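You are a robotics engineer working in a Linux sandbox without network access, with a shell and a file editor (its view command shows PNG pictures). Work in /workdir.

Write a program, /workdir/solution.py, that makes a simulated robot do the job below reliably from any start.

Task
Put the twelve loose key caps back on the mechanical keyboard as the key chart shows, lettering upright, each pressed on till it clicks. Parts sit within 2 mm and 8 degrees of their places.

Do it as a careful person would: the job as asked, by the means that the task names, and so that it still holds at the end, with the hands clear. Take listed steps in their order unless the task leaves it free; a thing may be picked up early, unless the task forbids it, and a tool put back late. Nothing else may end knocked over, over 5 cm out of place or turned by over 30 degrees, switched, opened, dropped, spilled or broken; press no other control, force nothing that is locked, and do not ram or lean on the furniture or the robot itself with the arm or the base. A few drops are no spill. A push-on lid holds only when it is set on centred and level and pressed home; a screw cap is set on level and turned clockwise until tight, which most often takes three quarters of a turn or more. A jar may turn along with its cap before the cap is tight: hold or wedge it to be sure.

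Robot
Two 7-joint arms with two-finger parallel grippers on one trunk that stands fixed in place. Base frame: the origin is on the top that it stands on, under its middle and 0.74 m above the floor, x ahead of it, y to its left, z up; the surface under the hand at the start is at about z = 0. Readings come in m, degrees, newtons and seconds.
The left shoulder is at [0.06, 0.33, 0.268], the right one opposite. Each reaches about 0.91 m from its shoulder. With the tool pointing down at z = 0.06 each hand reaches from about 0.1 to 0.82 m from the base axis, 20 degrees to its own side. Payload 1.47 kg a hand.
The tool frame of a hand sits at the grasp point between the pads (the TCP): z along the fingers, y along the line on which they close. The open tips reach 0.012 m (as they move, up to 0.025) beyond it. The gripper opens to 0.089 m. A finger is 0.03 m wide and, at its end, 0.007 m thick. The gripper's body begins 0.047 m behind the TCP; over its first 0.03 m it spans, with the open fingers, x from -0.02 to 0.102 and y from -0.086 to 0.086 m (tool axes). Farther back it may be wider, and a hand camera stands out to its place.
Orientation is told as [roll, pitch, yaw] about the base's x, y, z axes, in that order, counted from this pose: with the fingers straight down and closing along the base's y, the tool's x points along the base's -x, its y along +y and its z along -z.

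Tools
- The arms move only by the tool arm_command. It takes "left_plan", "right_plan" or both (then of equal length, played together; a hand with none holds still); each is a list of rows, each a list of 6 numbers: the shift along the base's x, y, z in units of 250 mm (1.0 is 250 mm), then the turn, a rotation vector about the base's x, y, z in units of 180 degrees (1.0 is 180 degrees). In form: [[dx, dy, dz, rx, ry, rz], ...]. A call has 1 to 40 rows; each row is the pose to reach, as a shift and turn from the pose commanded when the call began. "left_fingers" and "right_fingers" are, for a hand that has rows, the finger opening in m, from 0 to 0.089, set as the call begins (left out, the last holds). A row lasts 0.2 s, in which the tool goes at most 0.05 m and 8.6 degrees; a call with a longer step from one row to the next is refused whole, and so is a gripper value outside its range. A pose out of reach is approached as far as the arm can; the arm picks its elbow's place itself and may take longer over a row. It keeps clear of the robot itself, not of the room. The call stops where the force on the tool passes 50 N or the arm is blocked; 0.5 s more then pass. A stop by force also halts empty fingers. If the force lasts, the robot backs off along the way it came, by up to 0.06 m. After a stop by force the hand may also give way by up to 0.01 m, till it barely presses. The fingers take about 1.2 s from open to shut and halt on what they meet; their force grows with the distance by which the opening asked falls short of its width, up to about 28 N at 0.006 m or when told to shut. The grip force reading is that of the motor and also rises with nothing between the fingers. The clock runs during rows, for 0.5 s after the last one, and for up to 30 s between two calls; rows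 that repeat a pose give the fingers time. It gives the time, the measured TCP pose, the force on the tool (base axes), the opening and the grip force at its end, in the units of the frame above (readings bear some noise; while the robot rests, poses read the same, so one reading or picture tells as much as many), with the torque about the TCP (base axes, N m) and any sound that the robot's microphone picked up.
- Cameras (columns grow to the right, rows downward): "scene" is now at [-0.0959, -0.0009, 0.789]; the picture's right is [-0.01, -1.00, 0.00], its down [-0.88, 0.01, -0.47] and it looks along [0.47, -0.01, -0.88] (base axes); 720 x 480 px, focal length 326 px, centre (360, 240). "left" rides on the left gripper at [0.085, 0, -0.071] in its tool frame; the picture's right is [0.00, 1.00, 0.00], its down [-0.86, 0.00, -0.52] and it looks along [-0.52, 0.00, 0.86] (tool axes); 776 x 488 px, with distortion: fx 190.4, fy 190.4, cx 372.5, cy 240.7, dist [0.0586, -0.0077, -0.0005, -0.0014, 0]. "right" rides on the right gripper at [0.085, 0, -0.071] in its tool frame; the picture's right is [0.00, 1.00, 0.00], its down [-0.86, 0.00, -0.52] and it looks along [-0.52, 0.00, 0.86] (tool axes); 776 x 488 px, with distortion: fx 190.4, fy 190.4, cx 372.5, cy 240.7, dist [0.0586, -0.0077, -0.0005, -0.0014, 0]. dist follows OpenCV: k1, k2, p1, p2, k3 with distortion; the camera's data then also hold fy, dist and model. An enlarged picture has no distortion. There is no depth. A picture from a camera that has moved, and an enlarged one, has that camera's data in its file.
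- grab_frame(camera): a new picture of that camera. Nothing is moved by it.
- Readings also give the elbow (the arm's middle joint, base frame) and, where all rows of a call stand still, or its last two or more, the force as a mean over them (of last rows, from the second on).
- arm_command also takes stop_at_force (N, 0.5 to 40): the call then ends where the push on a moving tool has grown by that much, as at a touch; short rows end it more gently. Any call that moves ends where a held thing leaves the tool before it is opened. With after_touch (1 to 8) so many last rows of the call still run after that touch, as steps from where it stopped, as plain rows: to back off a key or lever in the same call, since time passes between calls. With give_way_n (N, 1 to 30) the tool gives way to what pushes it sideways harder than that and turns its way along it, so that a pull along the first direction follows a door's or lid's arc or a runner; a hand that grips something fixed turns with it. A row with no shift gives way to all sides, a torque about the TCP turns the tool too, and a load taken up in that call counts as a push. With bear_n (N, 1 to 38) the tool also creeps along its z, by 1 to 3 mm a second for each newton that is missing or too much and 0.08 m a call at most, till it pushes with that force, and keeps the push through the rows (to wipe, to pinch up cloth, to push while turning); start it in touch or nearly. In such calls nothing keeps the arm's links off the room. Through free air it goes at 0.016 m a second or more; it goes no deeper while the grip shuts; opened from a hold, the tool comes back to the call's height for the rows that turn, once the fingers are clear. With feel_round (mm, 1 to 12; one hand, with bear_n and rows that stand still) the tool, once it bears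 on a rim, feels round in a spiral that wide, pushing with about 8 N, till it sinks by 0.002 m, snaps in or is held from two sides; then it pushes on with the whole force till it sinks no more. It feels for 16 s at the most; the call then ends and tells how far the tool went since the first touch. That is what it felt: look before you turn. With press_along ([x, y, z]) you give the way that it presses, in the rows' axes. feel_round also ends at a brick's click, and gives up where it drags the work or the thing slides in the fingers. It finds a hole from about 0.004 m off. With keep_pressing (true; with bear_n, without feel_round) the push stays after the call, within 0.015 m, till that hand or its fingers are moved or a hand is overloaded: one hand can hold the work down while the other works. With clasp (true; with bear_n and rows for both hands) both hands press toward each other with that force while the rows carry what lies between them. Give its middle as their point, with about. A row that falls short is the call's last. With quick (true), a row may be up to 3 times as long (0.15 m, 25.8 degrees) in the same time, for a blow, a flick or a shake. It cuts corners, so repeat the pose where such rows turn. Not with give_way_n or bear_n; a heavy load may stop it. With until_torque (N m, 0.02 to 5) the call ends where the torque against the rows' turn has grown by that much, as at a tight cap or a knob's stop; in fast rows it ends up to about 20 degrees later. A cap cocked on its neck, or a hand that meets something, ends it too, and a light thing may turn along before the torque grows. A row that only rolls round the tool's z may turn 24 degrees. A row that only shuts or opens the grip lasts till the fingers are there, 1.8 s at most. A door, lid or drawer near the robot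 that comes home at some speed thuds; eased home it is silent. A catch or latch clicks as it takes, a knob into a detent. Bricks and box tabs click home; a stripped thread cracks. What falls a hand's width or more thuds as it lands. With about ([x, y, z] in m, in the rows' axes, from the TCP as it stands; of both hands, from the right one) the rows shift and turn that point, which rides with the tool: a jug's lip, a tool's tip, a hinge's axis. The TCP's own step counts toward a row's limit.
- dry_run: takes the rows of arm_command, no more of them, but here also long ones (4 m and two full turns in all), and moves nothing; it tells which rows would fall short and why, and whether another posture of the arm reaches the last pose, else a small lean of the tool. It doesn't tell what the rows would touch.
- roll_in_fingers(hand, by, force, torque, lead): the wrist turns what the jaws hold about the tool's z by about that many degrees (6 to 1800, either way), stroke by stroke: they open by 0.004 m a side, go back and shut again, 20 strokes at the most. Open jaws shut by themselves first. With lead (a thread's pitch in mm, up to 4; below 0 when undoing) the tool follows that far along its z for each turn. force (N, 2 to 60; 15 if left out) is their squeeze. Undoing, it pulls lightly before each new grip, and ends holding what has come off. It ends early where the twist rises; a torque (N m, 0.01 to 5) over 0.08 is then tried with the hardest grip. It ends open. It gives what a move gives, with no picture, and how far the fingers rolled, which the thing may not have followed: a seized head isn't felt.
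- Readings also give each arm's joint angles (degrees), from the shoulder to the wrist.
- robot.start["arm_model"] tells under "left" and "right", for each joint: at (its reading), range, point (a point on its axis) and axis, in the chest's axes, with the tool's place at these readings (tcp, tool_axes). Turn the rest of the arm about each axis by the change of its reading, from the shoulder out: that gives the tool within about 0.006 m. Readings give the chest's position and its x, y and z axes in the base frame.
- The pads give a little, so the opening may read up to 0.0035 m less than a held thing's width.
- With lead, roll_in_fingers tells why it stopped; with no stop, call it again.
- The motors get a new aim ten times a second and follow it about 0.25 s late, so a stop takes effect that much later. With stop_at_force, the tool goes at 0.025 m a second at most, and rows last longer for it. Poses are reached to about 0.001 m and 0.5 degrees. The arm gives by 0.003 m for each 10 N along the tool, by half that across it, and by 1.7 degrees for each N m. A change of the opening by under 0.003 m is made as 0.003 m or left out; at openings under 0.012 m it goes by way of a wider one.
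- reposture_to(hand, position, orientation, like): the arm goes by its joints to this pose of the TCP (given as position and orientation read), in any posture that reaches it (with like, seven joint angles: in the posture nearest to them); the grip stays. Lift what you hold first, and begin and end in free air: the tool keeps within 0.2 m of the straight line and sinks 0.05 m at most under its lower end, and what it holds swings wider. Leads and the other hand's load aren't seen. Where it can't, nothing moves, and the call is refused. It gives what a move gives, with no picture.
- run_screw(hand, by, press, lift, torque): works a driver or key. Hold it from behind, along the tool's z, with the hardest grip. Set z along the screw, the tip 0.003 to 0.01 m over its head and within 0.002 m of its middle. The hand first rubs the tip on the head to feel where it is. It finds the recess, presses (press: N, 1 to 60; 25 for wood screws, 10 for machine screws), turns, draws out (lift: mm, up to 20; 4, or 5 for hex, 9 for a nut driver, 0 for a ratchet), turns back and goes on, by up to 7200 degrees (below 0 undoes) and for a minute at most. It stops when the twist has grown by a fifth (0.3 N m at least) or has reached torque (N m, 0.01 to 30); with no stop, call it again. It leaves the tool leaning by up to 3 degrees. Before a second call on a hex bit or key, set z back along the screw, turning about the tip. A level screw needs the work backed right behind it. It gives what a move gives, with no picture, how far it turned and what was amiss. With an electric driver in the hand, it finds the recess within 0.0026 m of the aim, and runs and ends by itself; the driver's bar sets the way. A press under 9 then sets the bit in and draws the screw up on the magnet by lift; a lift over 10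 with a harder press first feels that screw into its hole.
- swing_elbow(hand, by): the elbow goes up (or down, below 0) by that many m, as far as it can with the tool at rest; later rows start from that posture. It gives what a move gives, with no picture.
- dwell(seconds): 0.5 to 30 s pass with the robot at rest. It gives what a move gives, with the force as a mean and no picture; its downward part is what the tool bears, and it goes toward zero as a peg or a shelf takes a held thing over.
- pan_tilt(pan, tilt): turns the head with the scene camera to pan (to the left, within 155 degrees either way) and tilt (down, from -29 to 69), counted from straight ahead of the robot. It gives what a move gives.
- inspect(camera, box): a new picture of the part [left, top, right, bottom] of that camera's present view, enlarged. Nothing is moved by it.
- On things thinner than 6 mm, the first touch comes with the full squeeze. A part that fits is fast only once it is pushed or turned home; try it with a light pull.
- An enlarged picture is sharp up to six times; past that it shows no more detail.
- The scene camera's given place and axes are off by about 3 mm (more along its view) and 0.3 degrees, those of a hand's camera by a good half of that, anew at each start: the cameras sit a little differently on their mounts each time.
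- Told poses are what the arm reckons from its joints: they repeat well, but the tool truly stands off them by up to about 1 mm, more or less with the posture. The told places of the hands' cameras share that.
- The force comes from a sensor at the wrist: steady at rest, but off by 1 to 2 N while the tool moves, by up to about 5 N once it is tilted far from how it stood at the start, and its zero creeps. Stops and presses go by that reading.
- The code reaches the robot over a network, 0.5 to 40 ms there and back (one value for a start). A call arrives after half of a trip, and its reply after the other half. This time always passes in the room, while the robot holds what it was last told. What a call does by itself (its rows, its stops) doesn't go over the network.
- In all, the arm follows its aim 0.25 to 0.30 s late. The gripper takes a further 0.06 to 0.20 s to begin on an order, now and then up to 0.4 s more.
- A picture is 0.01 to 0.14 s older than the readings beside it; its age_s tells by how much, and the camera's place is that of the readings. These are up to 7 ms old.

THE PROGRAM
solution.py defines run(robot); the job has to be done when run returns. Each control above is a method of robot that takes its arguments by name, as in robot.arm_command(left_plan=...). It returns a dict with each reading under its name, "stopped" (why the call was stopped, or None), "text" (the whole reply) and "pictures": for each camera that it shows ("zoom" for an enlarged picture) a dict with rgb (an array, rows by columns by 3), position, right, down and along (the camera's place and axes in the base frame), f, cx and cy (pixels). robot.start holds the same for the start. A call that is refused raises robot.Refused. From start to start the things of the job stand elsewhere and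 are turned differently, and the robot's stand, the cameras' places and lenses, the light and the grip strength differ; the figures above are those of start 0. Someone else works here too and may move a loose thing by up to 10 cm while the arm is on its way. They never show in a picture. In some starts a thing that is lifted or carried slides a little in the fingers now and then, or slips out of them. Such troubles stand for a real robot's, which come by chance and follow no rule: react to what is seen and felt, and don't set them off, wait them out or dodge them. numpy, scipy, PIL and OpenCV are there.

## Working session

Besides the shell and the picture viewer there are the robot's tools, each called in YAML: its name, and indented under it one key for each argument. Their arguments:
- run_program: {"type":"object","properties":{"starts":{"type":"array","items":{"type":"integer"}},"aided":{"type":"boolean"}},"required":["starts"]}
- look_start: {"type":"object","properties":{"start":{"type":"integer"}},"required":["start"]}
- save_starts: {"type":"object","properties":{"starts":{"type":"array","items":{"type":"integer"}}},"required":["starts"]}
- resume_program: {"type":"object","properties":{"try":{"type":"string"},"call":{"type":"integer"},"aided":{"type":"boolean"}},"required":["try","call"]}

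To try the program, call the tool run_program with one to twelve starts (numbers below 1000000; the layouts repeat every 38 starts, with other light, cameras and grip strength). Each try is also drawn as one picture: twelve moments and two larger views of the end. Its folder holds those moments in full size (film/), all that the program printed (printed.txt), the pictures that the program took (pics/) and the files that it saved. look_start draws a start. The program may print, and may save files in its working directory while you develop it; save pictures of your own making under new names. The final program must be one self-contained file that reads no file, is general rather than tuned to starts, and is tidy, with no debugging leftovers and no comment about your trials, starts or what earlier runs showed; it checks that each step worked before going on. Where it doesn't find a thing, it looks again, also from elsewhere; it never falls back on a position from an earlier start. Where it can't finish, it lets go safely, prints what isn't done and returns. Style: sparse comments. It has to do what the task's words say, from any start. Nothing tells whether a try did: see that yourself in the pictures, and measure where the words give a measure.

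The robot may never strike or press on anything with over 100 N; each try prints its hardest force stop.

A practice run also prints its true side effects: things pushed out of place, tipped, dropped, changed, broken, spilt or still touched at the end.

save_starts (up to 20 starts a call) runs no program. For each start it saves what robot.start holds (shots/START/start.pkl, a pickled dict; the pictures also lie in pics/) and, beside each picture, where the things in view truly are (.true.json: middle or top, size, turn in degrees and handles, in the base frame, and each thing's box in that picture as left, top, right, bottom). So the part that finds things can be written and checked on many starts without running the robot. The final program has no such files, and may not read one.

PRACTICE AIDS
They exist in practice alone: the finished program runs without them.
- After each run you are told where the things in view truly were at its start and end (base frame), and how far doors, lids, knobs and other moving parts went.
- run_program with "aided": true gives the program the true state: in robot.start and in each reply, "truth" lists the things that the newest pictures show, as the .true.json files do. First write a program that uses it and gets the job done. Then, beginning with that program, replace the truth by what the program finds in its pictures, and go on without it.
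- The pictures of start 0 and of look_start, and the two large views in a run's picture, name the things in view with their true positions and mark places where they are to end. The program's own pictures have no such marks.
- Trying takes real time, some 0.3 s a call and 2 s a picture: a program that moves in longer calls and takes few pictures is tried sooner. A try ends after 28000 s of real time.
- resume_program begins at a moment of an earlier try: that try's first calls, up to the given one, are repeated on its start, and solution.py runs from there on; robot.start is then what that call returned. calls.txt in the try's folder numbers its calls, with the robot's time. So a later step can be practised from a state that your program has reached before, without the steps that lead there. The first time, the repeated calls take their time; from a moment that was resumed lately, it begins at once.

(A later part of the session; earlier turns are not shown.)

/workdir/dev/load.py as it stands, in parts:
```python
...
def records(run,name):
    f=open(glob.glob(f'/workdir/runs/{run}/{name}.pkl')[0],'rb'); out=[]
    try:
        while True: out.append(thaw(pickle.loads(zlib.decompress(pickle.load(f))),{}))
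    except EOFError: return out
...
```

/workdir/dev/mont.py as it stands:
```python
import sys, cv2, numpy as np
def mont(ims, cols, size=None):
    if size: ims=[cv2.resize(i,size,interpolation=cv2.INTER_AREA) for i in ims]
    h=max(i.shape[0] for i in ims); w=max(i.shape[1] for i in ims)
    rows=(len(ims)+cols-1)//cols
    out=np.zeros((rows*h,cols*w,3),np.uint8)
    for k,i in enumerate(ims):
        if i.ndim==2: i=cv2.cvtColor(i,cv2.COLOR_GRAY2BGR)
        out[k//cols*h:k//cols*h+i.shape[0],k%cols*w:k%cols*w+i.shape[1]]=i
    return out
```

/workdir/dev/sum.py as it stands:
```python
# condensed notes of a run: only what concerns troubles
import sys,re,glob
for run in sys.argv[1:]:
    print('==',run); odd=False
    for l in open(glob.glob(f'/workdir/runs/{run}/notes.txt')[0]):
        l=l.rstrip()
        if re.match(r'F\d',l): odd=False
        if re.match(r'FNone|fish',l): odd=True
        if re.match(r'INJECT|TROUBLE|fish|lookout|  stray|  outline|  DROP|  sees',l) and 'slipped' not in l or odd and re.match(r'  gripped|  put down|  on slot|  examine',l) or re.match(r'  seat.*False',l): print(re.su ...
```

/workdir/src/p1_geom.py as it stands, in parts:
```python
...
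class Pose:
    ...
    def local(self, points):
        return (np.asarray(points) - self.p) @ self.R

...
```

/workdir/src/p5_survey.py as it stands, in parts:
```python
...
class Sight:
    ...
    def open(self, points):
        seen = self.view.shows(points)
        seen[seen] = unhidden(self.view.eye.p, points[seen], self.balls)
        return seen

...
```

run_program:
  starts: [29,33]
  aided: true

```text
start 29: the program ran to its end; ended at 1391 s after 1363 calls; force stops 0; side effects: none; picture: runs/037_start29/film.png
truly, at the start (base frame, m): key cap middle [0.247, -0.034, 0.006], turned 49.0 degrees; key cap middle [0.349, -0.102, 0.006], turned -83.0 degrees; key cap middle [0.298, -0.725, 0.006], turned 162.0 degrees; key cap middle [0.166, -0.674, 0.006], turned -67.0 degrees; key cap middle [0.148, -0.587, 0.006], turned 31.0 degrees; key cap middle [0.332, -0.004, 0.006], turned -78.0 degrees; key cap middle [0.092, -0.644, 0.006], turned 146.0 degrees; key cap middle [0.076, -0.114, 0.006], turned -167.0 degrees; key cap middle [0.137, 0.041, 0.006], turned 179.0 degrees; key cap middle [0.338, -0.293, 0.006], turned -138.0 degrees; key cap middle [0.241, -0.646, 0.006], turned -35.0 degrees; key cap middle [0.241, -0.572, 0.006], turned 114.0 degrees
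truly, at the end (base frame, m): key cap middle [0.318, -0.1, 0.006], turned -180.0 degrees; key cap middle [0.379, -0.1, 0.006], turned 119.0 degrees; key cap middle [0.285, -0.262, 0.03], turned -91.0 degrees; key cap middle [0.164, -0.674, 0.006], turned -62.0 degrees; key cap middle [0.148, -0.587, 0.006], turned 31.0 degrees; key cap middle [0.285, -0.329, 0.03], turned -90.0 degrees; key cap middle [0.285, -0.348, 0.03], turned -90.0 degrees; key cap middle [0.076, -0.114, 0.006], turned -167.0 degrees; key cap middle [0.137, 0.041, 0.006], turned 179.0 degrees; key cap middle [0.338, -0.293, 0.006], turned -138.0 degrees; key cap middle [0.201, -0.476, 0.024], turned 86.0 degrees; key cap middle [0.285, -0.452, 0.03], turned -90.0 degrees
TROUBLE a cap slipped out of the fingers
TROUBLE a cap slipped out of the fingers
TROUBLE no cap is between the fingers
TROUBLE no cap is between the fingers
TROUBLE no cap is between the fingers
TROUBLE no cap is between the fingers
TROUBLE no cap is between the fingers
TROUBLE no cap is between the fingers
TROUBLE a cap slipped out of the fingers
TROUBLE no cap is between the fingers
TROUBLE no cap is between the fingers
TROUBLE no cap is between the fingers
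TROUBLE no cap is between the fingers
TROUBLE no cap is between the fingers
TROUBLE a cap slipped out of the fingers
TROUBLE no cap is between the fingers
TROUBLE no cap is between the fingers
TROUBLE no cap is between the fingers
TROUBLE no cap is between the fingers
TROUBLE no cap is between the fingers
TROUBLE no cap is between the fingers
TROUBLE a cap slipped out of the fingers
TROUBLE no cap is between the fingers
TROUBLE no cap is between the fingers
TROUBLE no cap is between the fingers
TROUBLE no cap is between the fingers
TROUBLE no cap is between the fingers
TROUBLE no cap is between the fingers
TROUBLE a cap slipped out of the fingers
TROUBLE no cap is between the fingers
TROUBLE no cap is between the fingers
TROUBLE no cap is between the fingers
TROUBLE no cap is between the fingers
TROUBLE no cap is between the fingers
TROUBLE no cap is between the fingers
TROUBLE a cap slipped out of the fingers
TROUBLE no cap is between the fingers
TROUBLE no cap is between the fingers
TROUBLE no cap is between the fingers
TROUBLE no cap is between the fingers
TROUBLE no cap is between the fingers
Not done: F1, F2, F4, F5, F8, F9, F10, F11 not on the keyboard.

start 33: the program ran to its end; ended at 1125 s after 1097 calls; force stops 0; side effects: none; picture: runs/037_start33/film.png
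truly, at the start (base frame, m): key cap middle [0.303, 0.304, 0.006], turned -70.0 degrees; key cap middle [0.231, 0.324, 0.006], turned -149.0 degrees; key cap middle [0.244, -0.367, 0.006], turned 84.0 degrees; key cap middle [0.238, -0.229, 0.006], turned -57.0 degrees; key cap middle [0.068, 0.075, 0.006], turned 107.0 degrees; key cap middle [0.232, 0.468, 0.006], turned -76.0 degrees; key cap middle [0.103, -0.054, 0.006], turned 139.0 degrees; key cap middle [0.007, 0.099, 0.006], turned 46.0 degrees; key cap middle [0.358, 0.11, 0.006], turned 161.0 degrees; key cap middle [0.341, -0.249, 0.006], turned -131.0 degrees; key cap middle [0.359, 0.028, 0.006], turned -72.0 degrees; key chart middle [0.482, 0.069, 0.089], turned -90.0 degrees; mechanical keyboard middle [0.23, 0.05, 0.018], turned -90.0 degrees
truly, at the end (base frame, m): key cap middle [0.218, 0.191, 0.044], turned -1.0 degrees; key cap middle [0.316, 0.14, 0.008], turned -10.0 degrees; key cap middle [0.244, -0.367, 0.006], turned 84.0 degrees; key cap middle [0.246, -0.222, 0.006], turned -59.0 degrees; key cap middle [0.068, 0.075, 0.006], turned 107.0 degrees; key cap middle [0.232, 0.468, 0.006], turned -76.0 degrees; key cap middle [0.103, -0.054, 0.006], turned 139.0 degrees; key cap middle [0.176, 0.01, 0.044], turned 48.0 degrees; key cap middle [0.129, 0.394, 0.006], turned -173.0 degrees; key cap middle [0.26, -0.189, 0.006], turned 61.0 degrees; key cap middle [0.222, -0.017, 0.041], turned -89.0 degrees; key cap middle [0.272, -0.057, 0.026], turned 99.0 degrees
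TROUBLE a cap slipped out of the fingers
TROUBLE no cap is between the fingers
TROUBLE no cap is between the fingers
TROUBLE no cap is between the fingers
TROUBLE no cap is between the fingers
TROUBLE no cap is between the fingers
TROUBLE no cap is between the fingers
TROUBLE a cap slipped out of the fingers
TROUBLE no cap is between the fingers
TROUBLE no cap is between the fingers
TROUBLE no cap is between the fingers
TROUBLE no cap is between the fingers
TROUBLE no cap is between the fingers
TROUBLE no cap is between the fingers
TROUBLE a cap slipped out of the fingers
TROUBLE no cap is between the fingers
TROUBLE no cap is between the fingers
TROUBLE no cap is between the fingers
TROUBLE no cap is between the fingers
TROUBLE no cap is between the fingers
TROUBLE no cap is between the fingers
TROUBLE a cap slipped out of the fingers
TROUBLE no cap is between the fingers
TROUBLE no cap is between the fingers
TROUBLE no cap is between the fingers
TROUBLE no cap is between the fingers
TROUBLE no cap is between the fingers
TROUBLE no cap is between the fingers
TROUBLE a cap slipped out of the fingers
TROUBLE a cap slipped out of the fingers
TROUBLE no cap is between the fingers
TROUBLE no cap is between the fingers
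TROUBLE no cap is between the fingers
TROUBLE no cap is between the fingers
TROUBLE no cap is between the fingers
TROUBLE no cap is between the fingers
TROUBLE a cap slipped out of the fingers
TROUBLE no cap is between the fingers
TROUBLE no cap is between the fingers
TROUBLE no cap is between the fingers
TROUBLE no cap is between the fingers
Not done: F1, F2, F3, F4, F5, F6, F7, F8, F9, F10, F11, F12 not on the keyboard.
```

```bash
cd /workdir; python3 dev/sum.py 037_start33 | head -32; grep -m1 -A22 "INJECT" runs/037_start33/notes.txt | cut -c1-160; cat > dev/tr.py <<'EOF'
exec(open('/workdir/dev/load.py').read())
run=sys.argv[1]; T=records(run,'truth'); S=records(run,'states'); last=None; kb=S[-1][1].room.keyboard
for c,cam,t in T:
    th=t['things'] if isinstance(t,dict) else t
    L=sorted(((kb.local(x['centre'])*1000).round().astype(int).tolist(),x['yaw'],x['tilt']) for x in th if x['name']=='key cap' and x['centre'][2]>.0105)
    L=[l for l in L if not (abs(l[0][1]-54)<3 and l[2]<3 and l[0][2]<31)]
    if cam=='right' and L!=last: print(c,L); last=L
EOF
python3 dev/tr.py 037_start33 | head -12
```

```text
== 037_start33
INJECT slot 12 [0.1015 0.0542 0.0943]
 DROP at [ 0.2774 -0.0542 0.134 ] None None
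 stray [0.108 0.04 0.03 ] ['scene', 'left', 'right']
fish [0.108 0.04 0.03 ] left 0.038 [0.108 0.04 0.0625] [ -0. -0. -150.] 425 425
 on slot None
 gripped 0.0 22.2 [-0.1 0.1 0.4] False
TROUBLE no cap is between the fingers
 stray [0.108 0.04 0.03 ] ['scene', 'left', 'right']
fish [0.108 0.04 0.03 ] left 0.038 [0.108 0.04 0.0625] [ 0. 0. 180.] 425 425
 gripped 0.0 23.1 [ 0. -0.2 0.1] False
TROUBLE no cap is between the fingers
 stray [0.107 0.04 0.03 ] ['scene', 'left', 'right']
fish [0.107 0.04 0.03 ] left 0.038 [0.107 0.04 0.0625] [ -0. -0. -120.] 425 425
 on slot None
 gripped 0.0 22.7 [-0. 0.3 0.1] False
TROUBLE no cap is between the fingers
 stray [0.107 0.039 0.03 ] ['scene', 'left', 'right']
fish [0.107 0.039 0.03 ] left 0.038 [0.107 0.039 0.0625] [ 0. 0. 150.] 425 425
 gripped 0.0 22.7 [ 0. -0.4 0.4] False
TROUBLE no cap is between the fingers
 stray [0.108 0.04 0.03 ] ['scene', 'left', 'right']
fish [0.108 0.04 0.03 ] left 0.038 [0.108 0.04 0.0625] [ -0. -0. -90.] 425 425
 on slot None
 gripped 0.0 22.7 [ 0.1 -0. 0.1] False
TROUBLE no cap is between the fingers
 stray [0.107 0.04 0.03 ] ['scene', 'left', 'right']
fish [0.107 0.04 0.03 ] left 0.038 [0.107 0.04 0.0625] [ 0. 0. 120.] 425 425
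 gripped 0.0 23.1 [-0.7 -0.2 0.3] False
TROUBLE no cap is between the fingers
INJECT keys 11 [ 0.0591 -0.01 0.134 ]
 DROP at [ 0.2052 -0.0089 0.1725] None None
INJECT slot 12 [0.1015 0.0542 0.0943]
  DROP at [ 0.2774 -0.0542  0.134 ] None None
TROUBLE a cap slipped out of the fingers
@ 39 t 34.2 back off
@ 40 t 36.6
  travel left 1 2 off 1.7 t 40.6
survey 0.829 [0.2301 0.0515 0.    ] -89.8484 True [(0, 0.33), (1, 0.99), (2, 0.98), (3, 0.97), (4, 0.98), (5, 0.99), (6, 0.97), (7, 1.0), (8, 0.99), (9, 1.0), (
   vote 0.005 3 0.8353 [0.109 0.041 0.024]
   vote 0.008 3 0.8581 [0.108 0.04  0.027]
   vote 0.011 3 0.8605 [0.108 0.04  0.03 ]
  stray [0.108 0.04  0.03 ] ['scene', 'left', 'right']
@ 50 t 40.6
fish [0.108 0.04  0.03 ] left 0.038 [0.108  0.04   0.0625] [  -0.   -0. -150.] 425 425
  travel left 1 2 off 3.5 t 49.7
  row [12] [ 1.5 -0.5 -0. ] -0.0 -89.8
  row [12] [ 0.2 -0.2 -0. ] -0.0 -89.8
  on slot None
  gripped 0.0 22.2 [-0.1  0.1  0.4] False
TROUBLE no cap is between the fingers
@ 63 t 58.3 back off
@ 65 t 62.6
  travel left 1 2 off 1.8 t 66.7
survey 0.8207 [0.2292 0.0503 0.    ] -89.8069 True [(0, 0.36), (1, 0.99), (2, 0.98), (3, 0.97), (4, 0.98), (5, 0.99), (6, 0.97), (7, 1.0), (8, 0.99), (9, 1.0), 
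12 []
46 [([107, 42, 27], 99.0, 99)]
210 [([67, -8, 42], -89.0, 0), ([107, 42, 27], 99.0, 99)]
383 [([-141, -11, 45], -1.0, 99), ([67, -8, 42], -89.0, 0), ([107, 42, 27], 99.0, 99)]
731 [([-141, -11, 45], -1.0, 99), ([50, 39, 33], -117.0, 125), ([67, -8, 42], -89.0, 0), ([107, 42, 27], 99.0, 99)]
816 [([-141, -11, 45], -1.0, 99), ([67, -8, 42], -89.0, 0), ([107, 42, 27], 99.0, 99)]
1003 [([-141, -11, 45], -1.0, 99), ([39, -54, 45], 48.0, 99), ([67, -8, 42], -89.0, 0), ([107, 42, 27], 99.0, 99)]Exception ignored on flushing sys.stdout:
BrokenPipeError: [Errno 32] Broken pipe
```

```bash
cd /workdir && ls && wc -l src/*.py && cat build.sh && cat src/p7_lost.py
```

```text
build.sh
dev
pics
runs
shots
solution.py
src
start0
  111 src/p1_geom.py
  372 src/p2_arm.py
  178 src/p3_rig.py
  141 src/p4_legend.py
  152 src/p5_survey.py
   85 src/p6_close.py
  109 src/p7_lost.py
  127 src/p8_plan.py
  610 src/p9_job.py
 1885 total
python3 /workdir/dev/build.py "$@"


# ---------------------------------------------------------------- caps that have fallen

@dataclass(eq=False)
class Cap:
    pose: Pose  # on the desk, z up; a cap on its side has its top toward x
    number: int = None
    score: float = 0.0
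    tilt: float = None  # None for a spot that may or may not be a cap
    tries: int = 0

    def doubt(self):
        self.number, self.tilt, self.score = None, None, 0.0


@functools.cache
def cap_corners(tilt):
    ring = np.array([(a * x, b * y, 0) for a in (-1, 1) for b in (-1, 1) for x, y in ((1, 0.92), (0.92, 1))]) / 2
    corners = np.r_[ring * CAP_WIDTH, ring * TOP_WIDTH + TOP] @ turn("y", tilt).T
    return corners - [(corners[:, 0].min() + corners[:, 0].max()) / 2, 0, corners[:, 2].min()]


def silhouette(cells, shape):
    hull = cv2.convexHull(np.rint(cells * 16).astype(np.int32))
    return cv2.fillConvexPoly(np.zeros(shape, np.uint8), hull, 255, cv2.LINE_AA, 4) / np.float32(255)


def match_outline(view, guess, reach):
    """The way of resting whose outline stands out best from the desk, within reach of the guessed cap."""
    cell, half, eye = 0.0003, 55, view.eye.p
    middle = guess.pose.world(TOP / 2)
    screen = Pose(middle, Rotation.align_vectors([middle - eye], [UP])[0].as_matrix())
    steps = span(reach + half * cell, cell)
    blue = view.sample(screen.world(grid(steps, steps)), blueness(view))
    mask = np.clip((np.float32(np.percentile(blue, 75)) - blue - 0.1) / 0.2, 0, 1)
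    soft = max(0.0007, 1.5 * view.grain(middle)) / cell
    matches = []
    for tilt, turns in ((UPRIGHT, span(45, 5)), (INVERTED, span(45, 5)), (ON_SIDE, span(180, 5))):
        for by in turns:
            pose = guess.pose * Pose.flat(0, 0, by)
            corners = screen.local(pose.world(cap_corners(tilt)))
            cells = corners[:, :2] / (1 + corners[:, 2:] / norm(middle - eye)) / cell + half
            shape = silhouette(cells, (2 * half + 1,) * 2)
            edge = shape - cv2.GaussianBlur(shape, (0, 0), soft)
            _, score, _, at = cv2.minMaxLoc(cv2.matchTemplate(mask, edge / edge[edge > 0].sum(), cv2.TM_CCORR))
            ray = screen.world([*steps[np.array(at) + half], 0]) - eye
            shift = eye + ray * (middle[2] - eye[2]) / ray[2] - middle
            expected = tilt == guess.tilt and abs(by) < 8
            matches.append(Cap(pose.shifted(shift), None, score + 0.04 * expected, tilt))
    return max(matches, key=lambda match: match.score)


def keyboard_heights(points, seated):
    """How high the keyboard stands at these points of its own axes."""
    x, y = points[..., 0] / PITCH + 9.125, points[..., 1] / PITCH
    heights = np.where((np.abs(points[..., :2]) < CASE[:2] / 2).all(-1), CASE[2], 0.0)
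    for number, slot in zip(NUMBERS, SLOT_X):
        heights[np.abs(points[..., :2] - [slot, ROW_Y]).max(-1) < 0.008] = KEY_TOP if number in seated else STEM_TOP
    for row, begin, end, _ in KEYS:
        heights[(x > begin) & (x < end) & (np.abs(y - row) <= 0.5)] = KEY_TOP
    return heights


class Change:
    """For each place on the keyboard, the share of a cap's area that differs between two pictures from one camera."""

    CELL = 0.0005
    POINTS = grid(span(0.2, CELL), span(0.09, CELL), KEY_TOP)

    def __init__(self, before, now, keyboard, seated_since):
        stems = find_stems(before, keyboard)
        if len(stems):
            keyboard = keyboard.shifted(keyboard.R @ np.median(stems - nearest_slots(stems)[1], 0))
        self.eye, points = keyboard.local(now.eye.p), keyboard.world(self.POINTS)
        old, new = (cv2.GaussianBlur(np.sqrt(view.sample(points, view.gray)), (0, 0), 1.2) for view in (before, now))
        size = new.shape[::-1]
        shift = cv2.phaseCorrelate(old.copy(), new.copy(), cv2.createHanningWindow(size, cv2.CV_32F))[0]
        old = cv2.warpAffine(old, np.c_[np.eye(2), np.clip(shift, -8, 8)], size, borderMode=cv2.BORDER_REPLICATE)
        old *= np.median(new / (old + 0.01))
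        apart = np.maximum(new - cv2.dilate(old, disc(1)), cv2.erode(old, disc(1)) - new)
        counts = np.ones_like(old)
        for number in seated_since:
            corners = cap_corners(UPRIGHT) * 1.2 + [SLOT_X[number - 1], ROW_Y, SEAT_Z - 0.001]
            counts *= 1 - silhouette(self.cells(corners), old.shape)
        area = disc(20) / disc(20).sum()
        changed = cv2.filter2D(np.clip(apart / 0.5 - 0.4, 0, 1) * counts, -1, area)
        self.share = changed / np.maximum(cv2.filter2D(counts, -1, area), 0.7)

    def cells(self, points):
        rays = points - self.eye
        flat = self.eye + rays * (KEY_TOP - self.eye[2]) / rays[..., 2:]
        return np.float32((flat - self.POINTS[0, 0])[..., :2] / self.CELL)


def find_stray(changes, seated):
    """The middle of a cap that lies on the keyboard, in the keyboard's axes; None if none shows."""
    changes = [change for change in changes if np.median(change.share) < 0.1]
    points = grid(span(CASE[0] / 2, 0.001), span(CASE[1] / 2, 0.001))
    support = cv2.erode(cv2.dilate(keyboard_heights(points, seated), disc(5)), disc(7))
    best, middle = 0.4, None
    for lift in (0.005, 0.008, 0.011):
        points[..., 2] = support + lift
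        votes = [cv2.remap(change.share, change.cells(points), None, cv2.INTER_LINEAR) for change in changes]
        votes = cv2.GaussianBlur(sum(votes, np.zeros_like(support)) / max(len(changes), 2), (0, 0), 2)
        note("   vote", lift, len(changes), votes.max(), points.reshape(-1, 3)[votes.argmax()])
        if votes.max() > best:
            best, middle = votes.max(), points.reshape(-1, 3)[votes.argmax()].copy()
    return middle
```

```bash
cd /workdir && cat src/p9_job.py
```

```text
# ---------------------------------------------------------------- the job

CAMERAS = ("scene",) + HANDS
NUDGES = np.array([(0, 0, 0), (1.4, 0, 0), (-1.4, 0, 0), (0, 1.4, 0), (0, -1.4, 0), (2.6, 0, 0), (-2.6, 0, 0)]) / 1000
ON_STEM = 0.0036  # a cap that stays higher than this over its seat has missed the stem
EMPTY = 0.005  # shut fingers that stand closer than this hold nothing
LIKELY = 0.43  # an outline that matches better than this is taken for a cap
MOST_STEPS, MOST_TROUBLES, MOST_ROUNDS, MOST_TRIES, MOST_FISHING = 300, 40, 3, 15, 6


class Job:
    def __init__(self, robot):
        self.rig, self.room = Rig(robot), Room()
        self.caps, self.seated, self.held = [], set(), None
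        self.tints, self.calibration = {}, dict.fromkeys(HANDS, 0.0)
        self.parked, self.visit, self.barred = set(), None, []
        self.stale, self.surveyed = True, None
        self.reference, self.stray, self.fished = None, None, 0
        self.dismissed, self.lookouts, self.rounds, self.loss = [], [], 0, None

    # -- moving about

    def parking(self, hand):
        return PARK * self.rig.arms[hand].sign

    def space(self, hand, width, but=None, planned=True):
        """What this arm has to keep clear of: for a plan, the other arm counts as parked."""
        rig, other = self.rig, OTHER[hand]
        body = rig.body(other, self.parking(other) if planned else rig.joints(other))
        caps = [cap.pose.world(TOP / 2) for cap in self.caps if cap is not but and cap.score > LIKELY]
        return Space(rig.arms[hand], self.room, width, body, caps, laden=not planned and self.holds(hand),
                     barred=[visit for visit in self.barred if visit.hand == hand])

    def holds(self, hand):
        return self.held is not None and self.held.hand == hand

    def check(self, stopped):
        if self.held and stopped:
            self.rig.grip(self.held.hand, 0)
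        if self.held and self.rig.width(self.held.hand) < EMPTY:
            self.loss, self.held = self.rig.pose(self.held.hand).p, None
            note("  DROP at", self.loss, stopped, self.rig.state.get("heard"))
            raise Slip("a cap slipped out of the fingers")
        if stopped:
            raise Trouble(stopped)

    def travel(self, hand, q, goal=None):
        rig, arm = self.rig, self.rig.arms[hand]
        route = self.space(hand, rig.width(hand), planned=False).route(rig.joints(hand), q)
        if route is None:
            raise Trouble(f"no clear way for the {hand} arm")
        self.parked.discard(hand)
        legs = [leg for a, b in zip([rig.joints(hand)] + route, route) for leg in arm.legs(a, b)]
        for leg in legs:
            self.check(rig.reposture(hand, leg, goal if leg is legs[-1] else None))
        note("  travel", hand, len(route), len(legs), "off", np.abs(rig.joints(hand) - q).max().round(1), "t", rig.state["t"])

    def park(self, hand):
        if hand not in self.parked:
            self.travel(hand, self.parking(hand))
            self.parked.add(hand)

    def approach(self, visit):
        self.park(OTHER[visit.hand])
        self.visit = visit
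        self.travel(visit.hand, visit.q, visit.above)
        if not self.rig.reaches(visit.hand, visit.goal):
            raise Trouble(f"the {visit.hand} hand cannot go on from there")

    def nearest(self, options):
        return min(options, key=lambda visit: visit.cost + effort(self.rig.joints(visit.hand), visit.q))

    def open_to(self, hand, opening):
        if abs(self.rig.width(hand) - opening) > 0.002:
            self.rig.grip(hand, opening)

    def back_off(self):
        """Lifts the working hand clear; only a cap that is known to be held goes with it."""
        rig = self.rig
        for hand in set(HANDS) - self.parked:
            if not self.holds(hand) and rig.width(hand) > EMPTY:
                rig.grip(hand, max(RELEASE, rig.width(hand) + 0.004 * (rig.width(hand) < OPEN - 0.002)))
            tool = rig.pose(hand)
            clear = self.room.to_things(tool.world(UP * TIP)) > 0.025 and tool.world(UP * TIP)[2] > 0.025
            if not clear:
                rig.move(hand, standing_off(tool), step=0.008, stop_at_force=6)
            if not self.holds(hand):
                self.open_to(hand, OPEN)

    # -- looking round

    def sight(self, name):
        view = self.rig.look(name)
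        if name not in self.tints:
            self.tints[name] = desk_tint(view)
        return Sight(view, self.tints[name], self.rig.balls())

    def calibrate(self, hand):
        rig = self.rig
        tool, width = rig.pose(hand), rig.width(hand)
        if self.calibration[hand] < 0.95 and width < 0.04:
            error, share = camera_error(rig.look_at(hand, tool.world(finger_outline(width)[0])), tool, width)
            if share > max(self.calibration[hand], 0.6):
                rig.mounts[hand].p += error @ tool.R
                self.calibration[hand] = share
                note("  mount", hand, rig.mounts[hand].p * 1000, share)

    def begin(self):
        rig = self.rig
        rig.turn_head(0, 62)
        for hand in HANDS:
            self.check(rig.shift(hand, UP * max(0.36 - rig.pose(hand).p[2], 0), rest=4, fingers=OPEN))
        measure_desk(self.room, [self.sight("scene")])

    def survey(self):
        """Maps the desk with all cameras, the arms parked."""
        room = self.room
        for hand in HANDS:
            self.park(hand)
            self.open_to(hand, OPEN)
            self.calibrate(hand)
        sights = {name: self.sight(name) for name in CAMERAS}
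        everywhere = list(sights.values())
        measure_desk(room, everywhere)
        score, keyboard, _ = find_keyboard([sight.view for sight in everywhere], [0.3, 0], 0.8)
        if score < 0.6:
            self.rig.turn_head(*np.random.default_rng().uniform([-30, 45], [30, 69]))
            raise Trouble("the keyboard is not in view")
        if self.surveyed is None or not keyboard.near(self.surveyed, 0.003, 1):
            room.keyboard = self.surveyed = keyboard
        find_chart(room, everywhere)
        map_clutter(room, everywhere)
        self.read_spots(sights)
        note("survey", score, keyboard.p, keyboard.yaw, room.chart is not None, sorted((c.number or 0, round(float(c.score), 2)) for c in self.caps))
        self.watch_keyboard()
        self.stale = False

    def read_spots(self, sights):
        """Brings the list of caps up to date with these sights, reading each in an enlarged picture."""
        def bare(point):
            return any(sight.bare(grid(span(0.006, 0.003), span(0.006, 0.003)) + point) for sight in sights.values())

        self.caps = [cap for cap in self.caps if not bare(cap.pose.world(TOP / 2))]
        spots = {name: sight.spots(self.room) for name, sight in sights.items()}
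        for point in np.concatenate(list(spots.values())):
            known = self.dismissed + [cap.pose.p for cap in self.caps]
            if not any(norm(point[:2] - other[:2]) < 0.016 for other in known) and not bare(point):
                self.caps.append(Cap(Pose.flat(*point[:2], 0)))
        for name, sight in sights.items():
            views = []
            for cap in self.caps:
                middle = cap.pose.world(TOP)
                shown = (norm(spots[name] - middle) < 0.016).any() and sight.view.grain(middle) < 0.0052
                if cap.score > 0.93 or not shown:
                    continue
                around = grid(span(0.016, 0.016), span(0.016, 0.016)) + middle
                view = next((view for view in views if view.shows(around).all()), None)
                if view is None:
                    views.append(view := self.rig.look_at(name, around))
                reading = read_cap(view, Pose.flat(*middle[:2], 0), 0.008)
                if reading:
                    self.identify(cap, reading, min(reading.score + min(reading.lead, 0.04), 1))
                if cap.tilt is None and (outline := match_outline(view, cap, 0.008)).score > cap.score:
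                    cap.pose, cap.score = outline.pose, min(outline.score, 0.7)

    def identify(self, cap, reading, score):
        """Takes a reading for this cap, unless there is a better one of it or of that number."""
        rivals = [other for other in self.caps if other is cap or other.number == reading.number]
        if reading.number in self.seated or any(other.score > score for other in rivals):
            return
        for other in rivals:
            other.doubt()
        cap.pose, cap.number, cap.tilt, cap.score = reading.pose, reading.number, UPRIGHT, score

    def unaccounted(self):
        return len(NUMBERS) - len(self.seated) - sum(cap.tilt is not None for cap in self.caps)

    @staticmethod
    def likely(cap):
        """Whether this is a spot that looks like a cap and has yet to be examined."""
        return cap.tilt is None and cap.score > LIKELY and cap.tries < 4

    def watch_keyboard(self):
        """Looks for a cap on the keyboard, by what has changed since all caps were accounted for."""
        keyboard, rig = self.room.keyboard, self.rig
        corners = keyboard.world(grid(span(0.19, 0.19), span(0.08, 0.08), KEY_TOP))
        views = {name: rig.look_at(name, corners) for name in CAMERAS if rig.camera(name).shows(corners).all()}
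        self.stray = None
        if self.reference is None or self.unaccounted() <= 0:
            self.reference = views, set(self.seated)
        elif self.fished < MOST_FISHING:
            before, seated = self.reference
            self.stray = find_stray([Change(before[name], views[name], keyboard, self.seated - seated)
                                     for name in views if name in before], self.seated)
            note("  stray", self.stray, list(views))

    def search(self):
        """Looks over the desk from the next lookout; when none is left, everything is looked at afresh."""
        room = self.room
        while self.lookouts:
            point = self.lookouts.pop(0)
            poses = [Pose(point, Grip(side).tool().R) for side in SIDES]
            if options := [visit for hand in HANDS for visit in visits(hand, self.space(hand, OPEN), poses)]:
                visit = self.nearest(options)
                note("lookout", point, visit.hand)
                self.approach(visit)
                self.read_spots({visit.hand: self.sight(visit.hand)})
                note("  sees", sorted((c.number or 0, round(float(c.score), 2)) for c in self.caps))
                return
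        points = room.cells()[::32, ::32].reshape(-1, 3) + np.append(np.random.default_rng().uniform(0, 0.16, 2), 0.22)
        points = points[room.on_desk(points, 0.05)]
        middle = room.keyboard.world([0, CASE[1] / 2, 0]) if self.loss is None else self.loss
        self.lookouts = list(points[np.argsort(norm(points - middle))])
        self.caps, self.dismissed, self.barred, self.stale = [], [], [], True
        self.rounds, self.fished = self.rounds + 1, 0

    # -- choosing what to do

    def neighbours(self, number):
        """The sides on which a seated cap stands right next to this one's slot."""
        return [side for side in (-1, 1) if number + side in self.seated and group(number + side) == group(number)]

    def leaves_gap(self, number):
        return not self.neighbours(number) and any(group(other) == group(number) for other in self.seated)

    def useful_grips(self, number, tilt):
        """Grips for seating a cap, in which the wide pads keep off a seated neighbour, or for rolling it over."""
        if number:
            return [Grip(side, offset=sign * 0.005 * sum(self.neighbours(number))) for side, sign in ((0, 1), (180, -1))]
        return flip_grips(tilt) if tilt else []

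    def picks(self, hand, cap, grips, thorough=False):
        """(grip, visit) for each way to take this cap with one of these grips."""
        found = []
        for opening in {grip.opening for grip in grips}:
            alike = [grip for grip in grips if grip.opening == opening]
            poses = [cap.pose * grip.tool() for grip in alike]
            eyes = np.array([standing_off(pose).world(self.rig.mounts[hand].p) for pose in poses])
            in_view = unblocked(eyes, cap.pose.world(TOP / 2), self.room)
            for visit in visits(hand, self.space(hand, opening, but=cap), poses, thorough=thorough):
                visit.cost += 400 * (not in_view[visit.index])
                found.append((alike[visit.index], visit))
        return found

    def seats(self, hand, number, tools):
        """Visits to a cap's slot for these poses of the tool in the cap's axes."""
        poses = [(slot_pose(self.room.keyboard, number) * tool).shifted(UP * 0.012) for tool in tools]
        return visits(hand, self.space(hand, RELEASE), poses, rise=STAND_OFF - 0.012)

    def direct_plans(self, hand, cap):
        """(cost, cap, grip, visit) for taking this cap straight to its slot, or for rolling it over."""
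        grips, start = self.useful_grips(cap.number, cap.tilt), self.rig.joints(hand)
        picks = self.picks(hand, cap, grips)
        seats = self.seats(hand, cap.number, [grip.tool() for grip in grips]) if picks and cap.number else None
        return [(pick.cost + onward_cost(pick, pick.index, seats) + 0.5 * effort(start, pick.q)
                 + 120 * (hand in self.parked), cap, grip, pick) for grip, pick in picks]

    def other_plans(self, cap):
        """Plans for taking this cap to where it can be gripped better."""
        plans = []
        for level, (grips, enough) in enumerate(zip(OTHER_GRIPS, (200, 450, np.inf))):
            plans += [(visit.cost + grip.cost + 0.3 * effort(self.rig.joints(hand), visit.q), cap, grip, visit)
                      for hand in HANDS for grip, visit in self.picks(hand, cap, grips, level > 0)]
            if any(plan[0] < enough for plan in plans):
                break
        if not plans:
            cap.tries += MOST_TRIES // 3
        return plans

    def rank(self, cap):
        """Fallen caps come first, doubtful spots last; a cap that makes trouble waits for the others."""
        if cap.number:
            first = 2.5 * self.leaves_gap(cap.number)
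        elif cap.tilt is not None:
            first = -2
        else:
            first = -1 if self.likely(cap) and self.unaccounted() > 0 else 6 - cap.score
        return first + cap.tries // 4

    def choose(self):
        """The next cap, its grip and the visit that picks it up."""
        ranks = {cap: self.rank(cap) for cap in self.caps if cap.tries < MOST_TRIES}
        for rank in sorted(set(ranks.values())):
            caps = [cap for cap in ranks if ranks[cap] == rank]
            plans = [plan for cap in caps for hand in HANDS for plan in self.direct_plans(hand, cap) if plan[0] < 700]
            for cap in caps:
                plans = plans or self.other_plans(cap)
            if plans:
                return min(plans, key=lambda plan: plan[0])[1:]
        return None

    # -- picking up and putting down
< truncated lines 295-320 >
...r anew."""
        rig, hand, expected = self.rig, visit.hand, (cap.number, cap.tilt)
        cap.tries += 1
        self.open_to(hand, grip.opening)
        self.approach(visit)
        self.calibrate(hand)
        if not self.examine(hand, cap):
            self.caps.remove(cap)
            self.dismissed.append(cap.pose.p)
            self.read_spots({hand: self.sight(hand)})
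            if cap.tilt is not None and self.unaccounted() > 0:
                raise Trouble("a cap is not where it was")
            return
        at = cap.pose * grip.tool()
        if ((cap.number, cap.tilt) != expected or not at.near(visit.goal, 0.008, 10)
                or self.space(hand, grip.opening, but=cap).gripper([at])[0] < -0.002):
            return
        number = cap.number
        cap.doubt()
        self.grasp(hand, at, -at.R[:, 2])
        if grip.flips:
            pose = FLIPS[grip.lean].tool().inverse()
        else:
            pose = rig.pose(hand).inverse() * (cap.pose * Pose.flat(0, 0, grip.skew))
        hold = Hold(hand, number, pose, cap.tries)
        if number and (seen := self.look_in_hand(hold)):
            hold.pose, hold.square = seen, abs(seen.R[1, 1]) > 0.99 and seen.R[2, 2] < -0.99
        self.caps.remove(cap)
        self.lift(hold, standing_off(at))

    def grasp(self, hand, at, outward):
        rig, near = self.rig, at.shifted(0.02 * outward)
        self.check(rig.move(hand, near, step=0.012))
        self.check(rig.settle(hand, near, 0.0005))
        touched = rig.shift(hand, at.p - near.p, step=0.004, stop_at_force=6)
        if touched and norm(rig.pose(hand).p - at.p) > 0.0025:
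            raise Trouble(touched)
        if not touched:
            self.check(rig.settle(hand, at, 0.0005))
        rig.grip(hand, 0)
        note("  gripped", rig.width(hand), rig.state[hand + "_grasp_force"], ((rig.pose(hand).p - at.p) * 1000).round(1), bool(touched))
        if not EMPTY < rig.width(hand) < 0.027:
            raise Trouble("no cap is between the fingers")

    def lift(self, hold, goal):
        """Lifts what the fingers hold, unless it is fast."""
        stopped = self.rig.move(hold.hand, goal, step=0.005, stop_at_force=8)
        if not stopped or "left the tool" in stopped:
            self.held = hold
        self.check(stopped)

    def fish(self):
        """Takes a stray cap off the keyboard, or presses it home if it stands on its own stem."""
        room, middle = self.room, self.stray
        self.stray, self.fished = None, self.fished + 1
        grips = fishing_grips(middle, self.seated)
        poses = [(room.keyboard * tool).shifted(UP * 0.02) for _, _, tool in grips]
        options = [visit for hand in HANDS for visit in visits(hand, self.space(hand, 0.038), poses, rise=0.025)]
        for visit in options:
            visit.cost += grips[visit.index][0]
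        if not options:
            raise Trouble("a cap on the keyboard is out of reach")
        visit = self.nearest(options)
        hand, (_, opening, tool) = visit.hand, grips[visit.index]
        note("fish", middle, hand, opening, tool.p, rotvec(tool.R @ TOOL_DOWN).round(), round(grips[visit.index][0]), round(visit.cost))
        self.open_to(hand, opening)
        self.approach(visit)
        number = int(nearest_slots(middle[None])[0][0])
        self.look_at_row(hand, number)
        if self.fished % 2 and number not in self.seated and self.on_slot(hand, number):
            return self.press_home(hand, number)
        at = room.keyboard * tool
        self.grasp(hand, at, UP)
        foot = room.keyboard * Pose.flat(*middle[:2], Pose(tool.p, tool.R @ TOOL_DOWN).yaw, middle[2] - 0.007)
        self.lift(Hold(hand, None, at.inverse() * foot), visit.above)

    def look_in_hand(self, hold):
        """How the cap sits in the fingers, by its legend; None if that doesn't show."""
        tool = self.rig.pose(hold.hand)
        guess = tool * hold.pose
        reading = read_cap(self.rig.look_at(hold.hand, guess.world(TOP)), guess, 0.007)
        note("  in hand", *([reading.number, round(reading.score, 3), "p", (tool.local(reading.pose.p) * 1000).round(1),
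             "r", rotvec(tool.R.T @ reading.pose.R @ hold.pose.R.T).round(1)[2]] if reading else []), "w", self.rig.width(hold.hand))
        if reading is None or reading.score < 0.8 or reading.number != hold.number:
            return None
        return tool.inverse() * reading.pose

    def put_down(self):
        rig, hold, hand = self.rig, self.held, self.held.hand
        visit, place = self.resting_place(hold)
        self.approach(visit)
        self.check(rig.move(hand, visit.goal.shifted(UP * 0.02), step=0.012))
        self.let_go(visit.goal.shifted(-UP * 0.008))
        note("  put down", place.p, place.yaw, ((rig.pose(hand).p - visit.goal.p) * 1000).round(1))
        self.caps.append(Cap(place, hold.number, 0.7, UPRIGHT if hold.number else None, hold.tries))
        self.check(rig.move(hand, visit.above, step=0.01))

    def let_go(self, lowest):
        """Lowers the held cap till it has twice been felt to rest, and opens the fingers."""
        for _ in range(2):
            self.rig.move(self.held.hand, lowest, step=0.0015, stop_at_force=3)
        self.rig.grip(self.held.hand, OPEN)
        self.held = None

    def resting_place(self, hold):
        """A free place on the desk from which the held cap can go straight to its slot, or be rolled over."""
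        rig, room, hand = self.rig, self.room, hold.hand
        points = room.cells()[::6, ::6].reshape(-1, 3)
        free = room.on_desk(points, 0.08) & (room.to_things(points) > 0.05) & (norm(points) > 0.15)
        for other, distance in ([(cap.pose.p, 0.05) for cap in self.caps]
                                + [(arm.shoulder * [1, 1, 0], 0.2) for arm in rig.arms.values()]):
            free &= norm(points - other) > distance
        points = points[free]
        goal = slot_pose(room.keyboard, hold.number).p if hold.number else room.keyboard.p
        points = points[np.argsort(norm(points - rig.pose(hand).p) + 0.7 * norm(points - goal))]
        tools = [grip.tool() for grip in self.useful_grips(hold.number, ON_SIDE)]
        seats = {taker: hold.number and self.seats(taker, hold.number, tools) for taker in HANDS}
        for batch in np.array_split(points[:160], 20):
            places = [Pose.flat(*point[:2], yaw) for point in batch[::2] for yaw in range(0, 360, 30)]
            puts = visits(hand, self.space(hand, OPEN), [place * hold.pose.inverse() for place in places],
                          rise=STAND_OFF, thorough=hold.pose.R[2, 2] > -0.9)
            onward = np.full(len(places), np.inf)
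            for taker in HANDS:
                for pick in visits(taker, self.space(taker, OPEN), [place * tool for place in places for tool in tools]):
                    index, grip = divmod(pick.index, len(tools))
                    cost = pick.cost + onward_cost(pick, grip, seats[taker]) + 100 * (taker != hand)
                    onward[index] = min(onward[index], cost)
            costs = [put.cost + effort(rig.joints(hand), put.q) + onward[put.index] for put in puts]
            if costs and np.isfinite(min(costs)):
                put = puts[np.argmin(costs)]
                return put, places[put.index]
        raise Trouble("no free place to put a cap down")

    # -- seating

    def carry(self):
        """Takes the held cap to its slot, or to where it can be gripped better."""
        hold = self.held
        if hold.square and (seats := self.seats(hold.hand, hold.number, [hold.pose.inverse()])):
            self.approach(self.nearest(seats))
            hold.square = False
            self.seat()
        else:
            self.put_down()

    def look_at_row(self, hand, number):
        """Refines the keyboard's pose by the stems round this slot; true if its own stem is among them."""
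        rig, room = self.rig, self.room
        for _ in range(3):
            stem = slot_pose(room.keyboard, number).p
            below = np.r_[rig.camera(hand).eye.p[:2], SLIDER_Z]
            view = rig.look_at(hand, [stem + 0.2 * (stem - below), below + 0.3 * (below - stem)])
            fit = fit_row(view, room.keyboard, set(NUMBERS) - self.seated)
            if fit is None:
                break
            note("  row", sorted(map(int, fit[1])), ((slot_pose(fit[0], number).p - stem) * 1000).round(1), round(fit[0].p[2] * 1000, 1), round(fit[0].yaw, 2))
            room.keyboard, numbers = fit
            if norm(slot_pose(room.keyboard, number).p - stem) < 0.0015:
                return number in numbers
        return False

    def seat(self):
        """Sets the held cap on its stem; it stays in the hand if it has slid or finds no stem."""
        rig, hold, hand = self.rig, self.held, self.held.hand
        offset = hold.pose.inverse().p[0]
        rubbed = sum(side * offset > -0.004 for side in self.neighbours(hold.number))
        for nudge in NUDGES:
            if not self.look_at_row(hand, hold.number):
                raise Trouble(f"the stem for F{hold.number} does not show")
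            slot = slot_pose(self.room.keyboard, hold.number)
            home = slot.shifted(slot.R @ nudge) * hold.pose.inverse()
            self.check(rig.move(hand, home.shifted(UP * 0.02), step=0.012))
            self.check(rig.settle(hand, home.shifted(UP * 0.02), 0.0005))
            seen = self.look_in_hand(hold)
            steady = seen is not None and seen.near(hold.pose, 0.0008, 3)
            note("  seat", hold.number, "nb", self.neighbours(hold.number), "rubbed", rubbed, "nudge", nudge[:2] * 1000, steady)
            clicked, height = self.push(hand, home, 7 + 9 * rubbed, 30) if steady else (False, np.inf)
            if clicked or -0.004 < height < ON_STEM:
                rig.grip(hand, RELEASE)
                self.held = None
                self.check(rig.move(hand, home.shifted(UP * STAND_OFF), step=0.01))
                return self.confirm(hand, hold.number) if clicked else self.press_home(hand, hold.number)
            self.check(rig.move(hand, home.shifted(UP * STAND_OFF), step=0.006, stop_at_force=5))
            if not steady:
                break

    def push(self, hand, home, probe, most):
        """Presses down in small steps till it clicks; gives whether it did, and the height left over home."""
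        rig = self.rig
        start = home.shifted(UP * 0.009)
        self.check(rig.shift(hand, start.p - rig.pose(hand).p, step=0.004, stop_at_force=5))
        self.check(rig.settle(hand, start, 0.0003))
        zero, clicked = rig.force(hand), False
        for _ in range(24):
            force, off = rig.force(hand) - zero, rig.pose(hand).p - home.p
            note("    ", clicked, (off * 1000).round(1), force.round(1), rig.width(hand))
            if clicked or force[2] > (probe if off[2] > ON_STEM else most) or off[2] < -0.004:
                break
            aside = 0.0001 * force if force[2] > 2 else -0.6 * off
            stopped = rig.shift(hand, np.r_[aside[:2], -0.0015], step=0.001, rest=1)
            clicked = "snap" in str(rig.state.get("heard"))
            if stopped:
                break
        rig.move(hand, rig.pose(hand), step=0.003)
        return clicked, off[2]

    def on_slot(self, hand, number):
        """Whether this cap stands upright on its stem, home or not."""
        slot = slot_pose(self.room.keyboard, number).shifted(UP * 0.001)
        reading = read_cap(self.rig.look_at(hand, slot.world(TOP)), slot, 0.005)
        note("  on slot", reading and f"{reading.number} {reading.score:.3f} {(slot.local(reading.pose.p) * 1000).round(1)} {wrap(reading.pose.yaw - slot.yaw):.1f}")
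        return reading is not None and reading.number == number and reading.pose.near(slot, 0.0035, 8)

    def confirm(self, hand, number):
        if not self.on_slot(hand, number):
            raise Trouble(f"F{number} is not on its stem")
        self.seated.add(number)
        self.caps = [cap for cap in self.caps if cap.number != number]

    def press_home(self, hand, number):
        """Presses a cap that stands on its stem with an edge of the shut fingertips."""
        rig = self.rig
        turns = [turn("z", side) @ TOOL_DOWN @ turn("y", lean) for side in (0, 180) for lean in (10, -10)]
        tools = [Pose(TOP - R @ [-0.0145 * np.sign(R[2, 0]), 0, TIP - 0.0007], R) for R in turns]
        options = self.seats(hand, number, tools)
        if not options or not self.on_slot(hand, number):
            raise Trouble(f"F{number} cannot be pressed home")
        visit = self.nearest(options)
        rig.grip(hand, 0)
        self.approach(visit)
        clicked, height = self.push(hand, slot_pose(self.room.keyboard, number) * tools[visit.index], 12, 41)
        self.check(rig.move(hand, visit.above, step=0.01))
        rig.grip(hand, OPEN)
        if not clicked and height > 0.001:
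            raise Trouble(f"F{number} does not click")
        self.confirm(hand, number)

    # -- the whole job

    def step(self):
        if self.room.desk is None:
            self.begin()
        elif self.held:
            self.carry()
        elif self.stale:
            self.survey()
        elif self.stray is not None and self.unaccounted() > sum(map(self.likely, self.caps)):
            self.fish()
        elif plan := self.choose():
            note(f"F{plan[0].number}", plan[0].tilt, plan[0].pose.p, round(plan[0].pose.yaw), *vars(plan[1]).values(), plan[2].hand, plan[2].q.round(), round(plan[2].cost))
            self.pick(*plan)
        else:
            self.search()

    def attempt(self, action, *arguments):
        """Runs an action; after trouble the hand backs off and the desk is due to be surveyed."""
        self.visit = None
        try:
            action(*arguments)
            return True
        except (Trouble, self.rig.robot.Refused) as trouble:
            print(trouble)
            if isinstance(trouble, Slip):
                self.dismissed, self.lookouts, self.rounds, self.fished = [], [], 0, 0
            elif self.visit:
                self.barred.append(self.visit)
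        self.stale = True
        self.back_off()
        return False

    def finish(self):
        if self.held and not self.attempt(self.put_down) and self.held:
            hand = self.held.hand
            self.let_go(self.rig.pose(hand).shifted(-UP * self.rig.pose(hand).p[2]))
            self.back_off()
        for hand in HANDS:
            self.attempt(self.park, hand)
        missing = ", ".join(f"F{number}" for number in NUMBERS if number not in self.seated)
        print(f"Not done: {missing} not on the keyboard." if missing else "All twelve caps are on.")

    def run(self):
        troubles = 0
        for _ in range(MOST_STEPS):
            if len(self.seated) == len(NUMBERS) or troubles > MOST_TROUBLES or self.rounds > MOST_ROUNDS:
                break
            troubles += not self.attempt(self.step)
        self.finish()


def run(robot):
    Job(robot).run()
```

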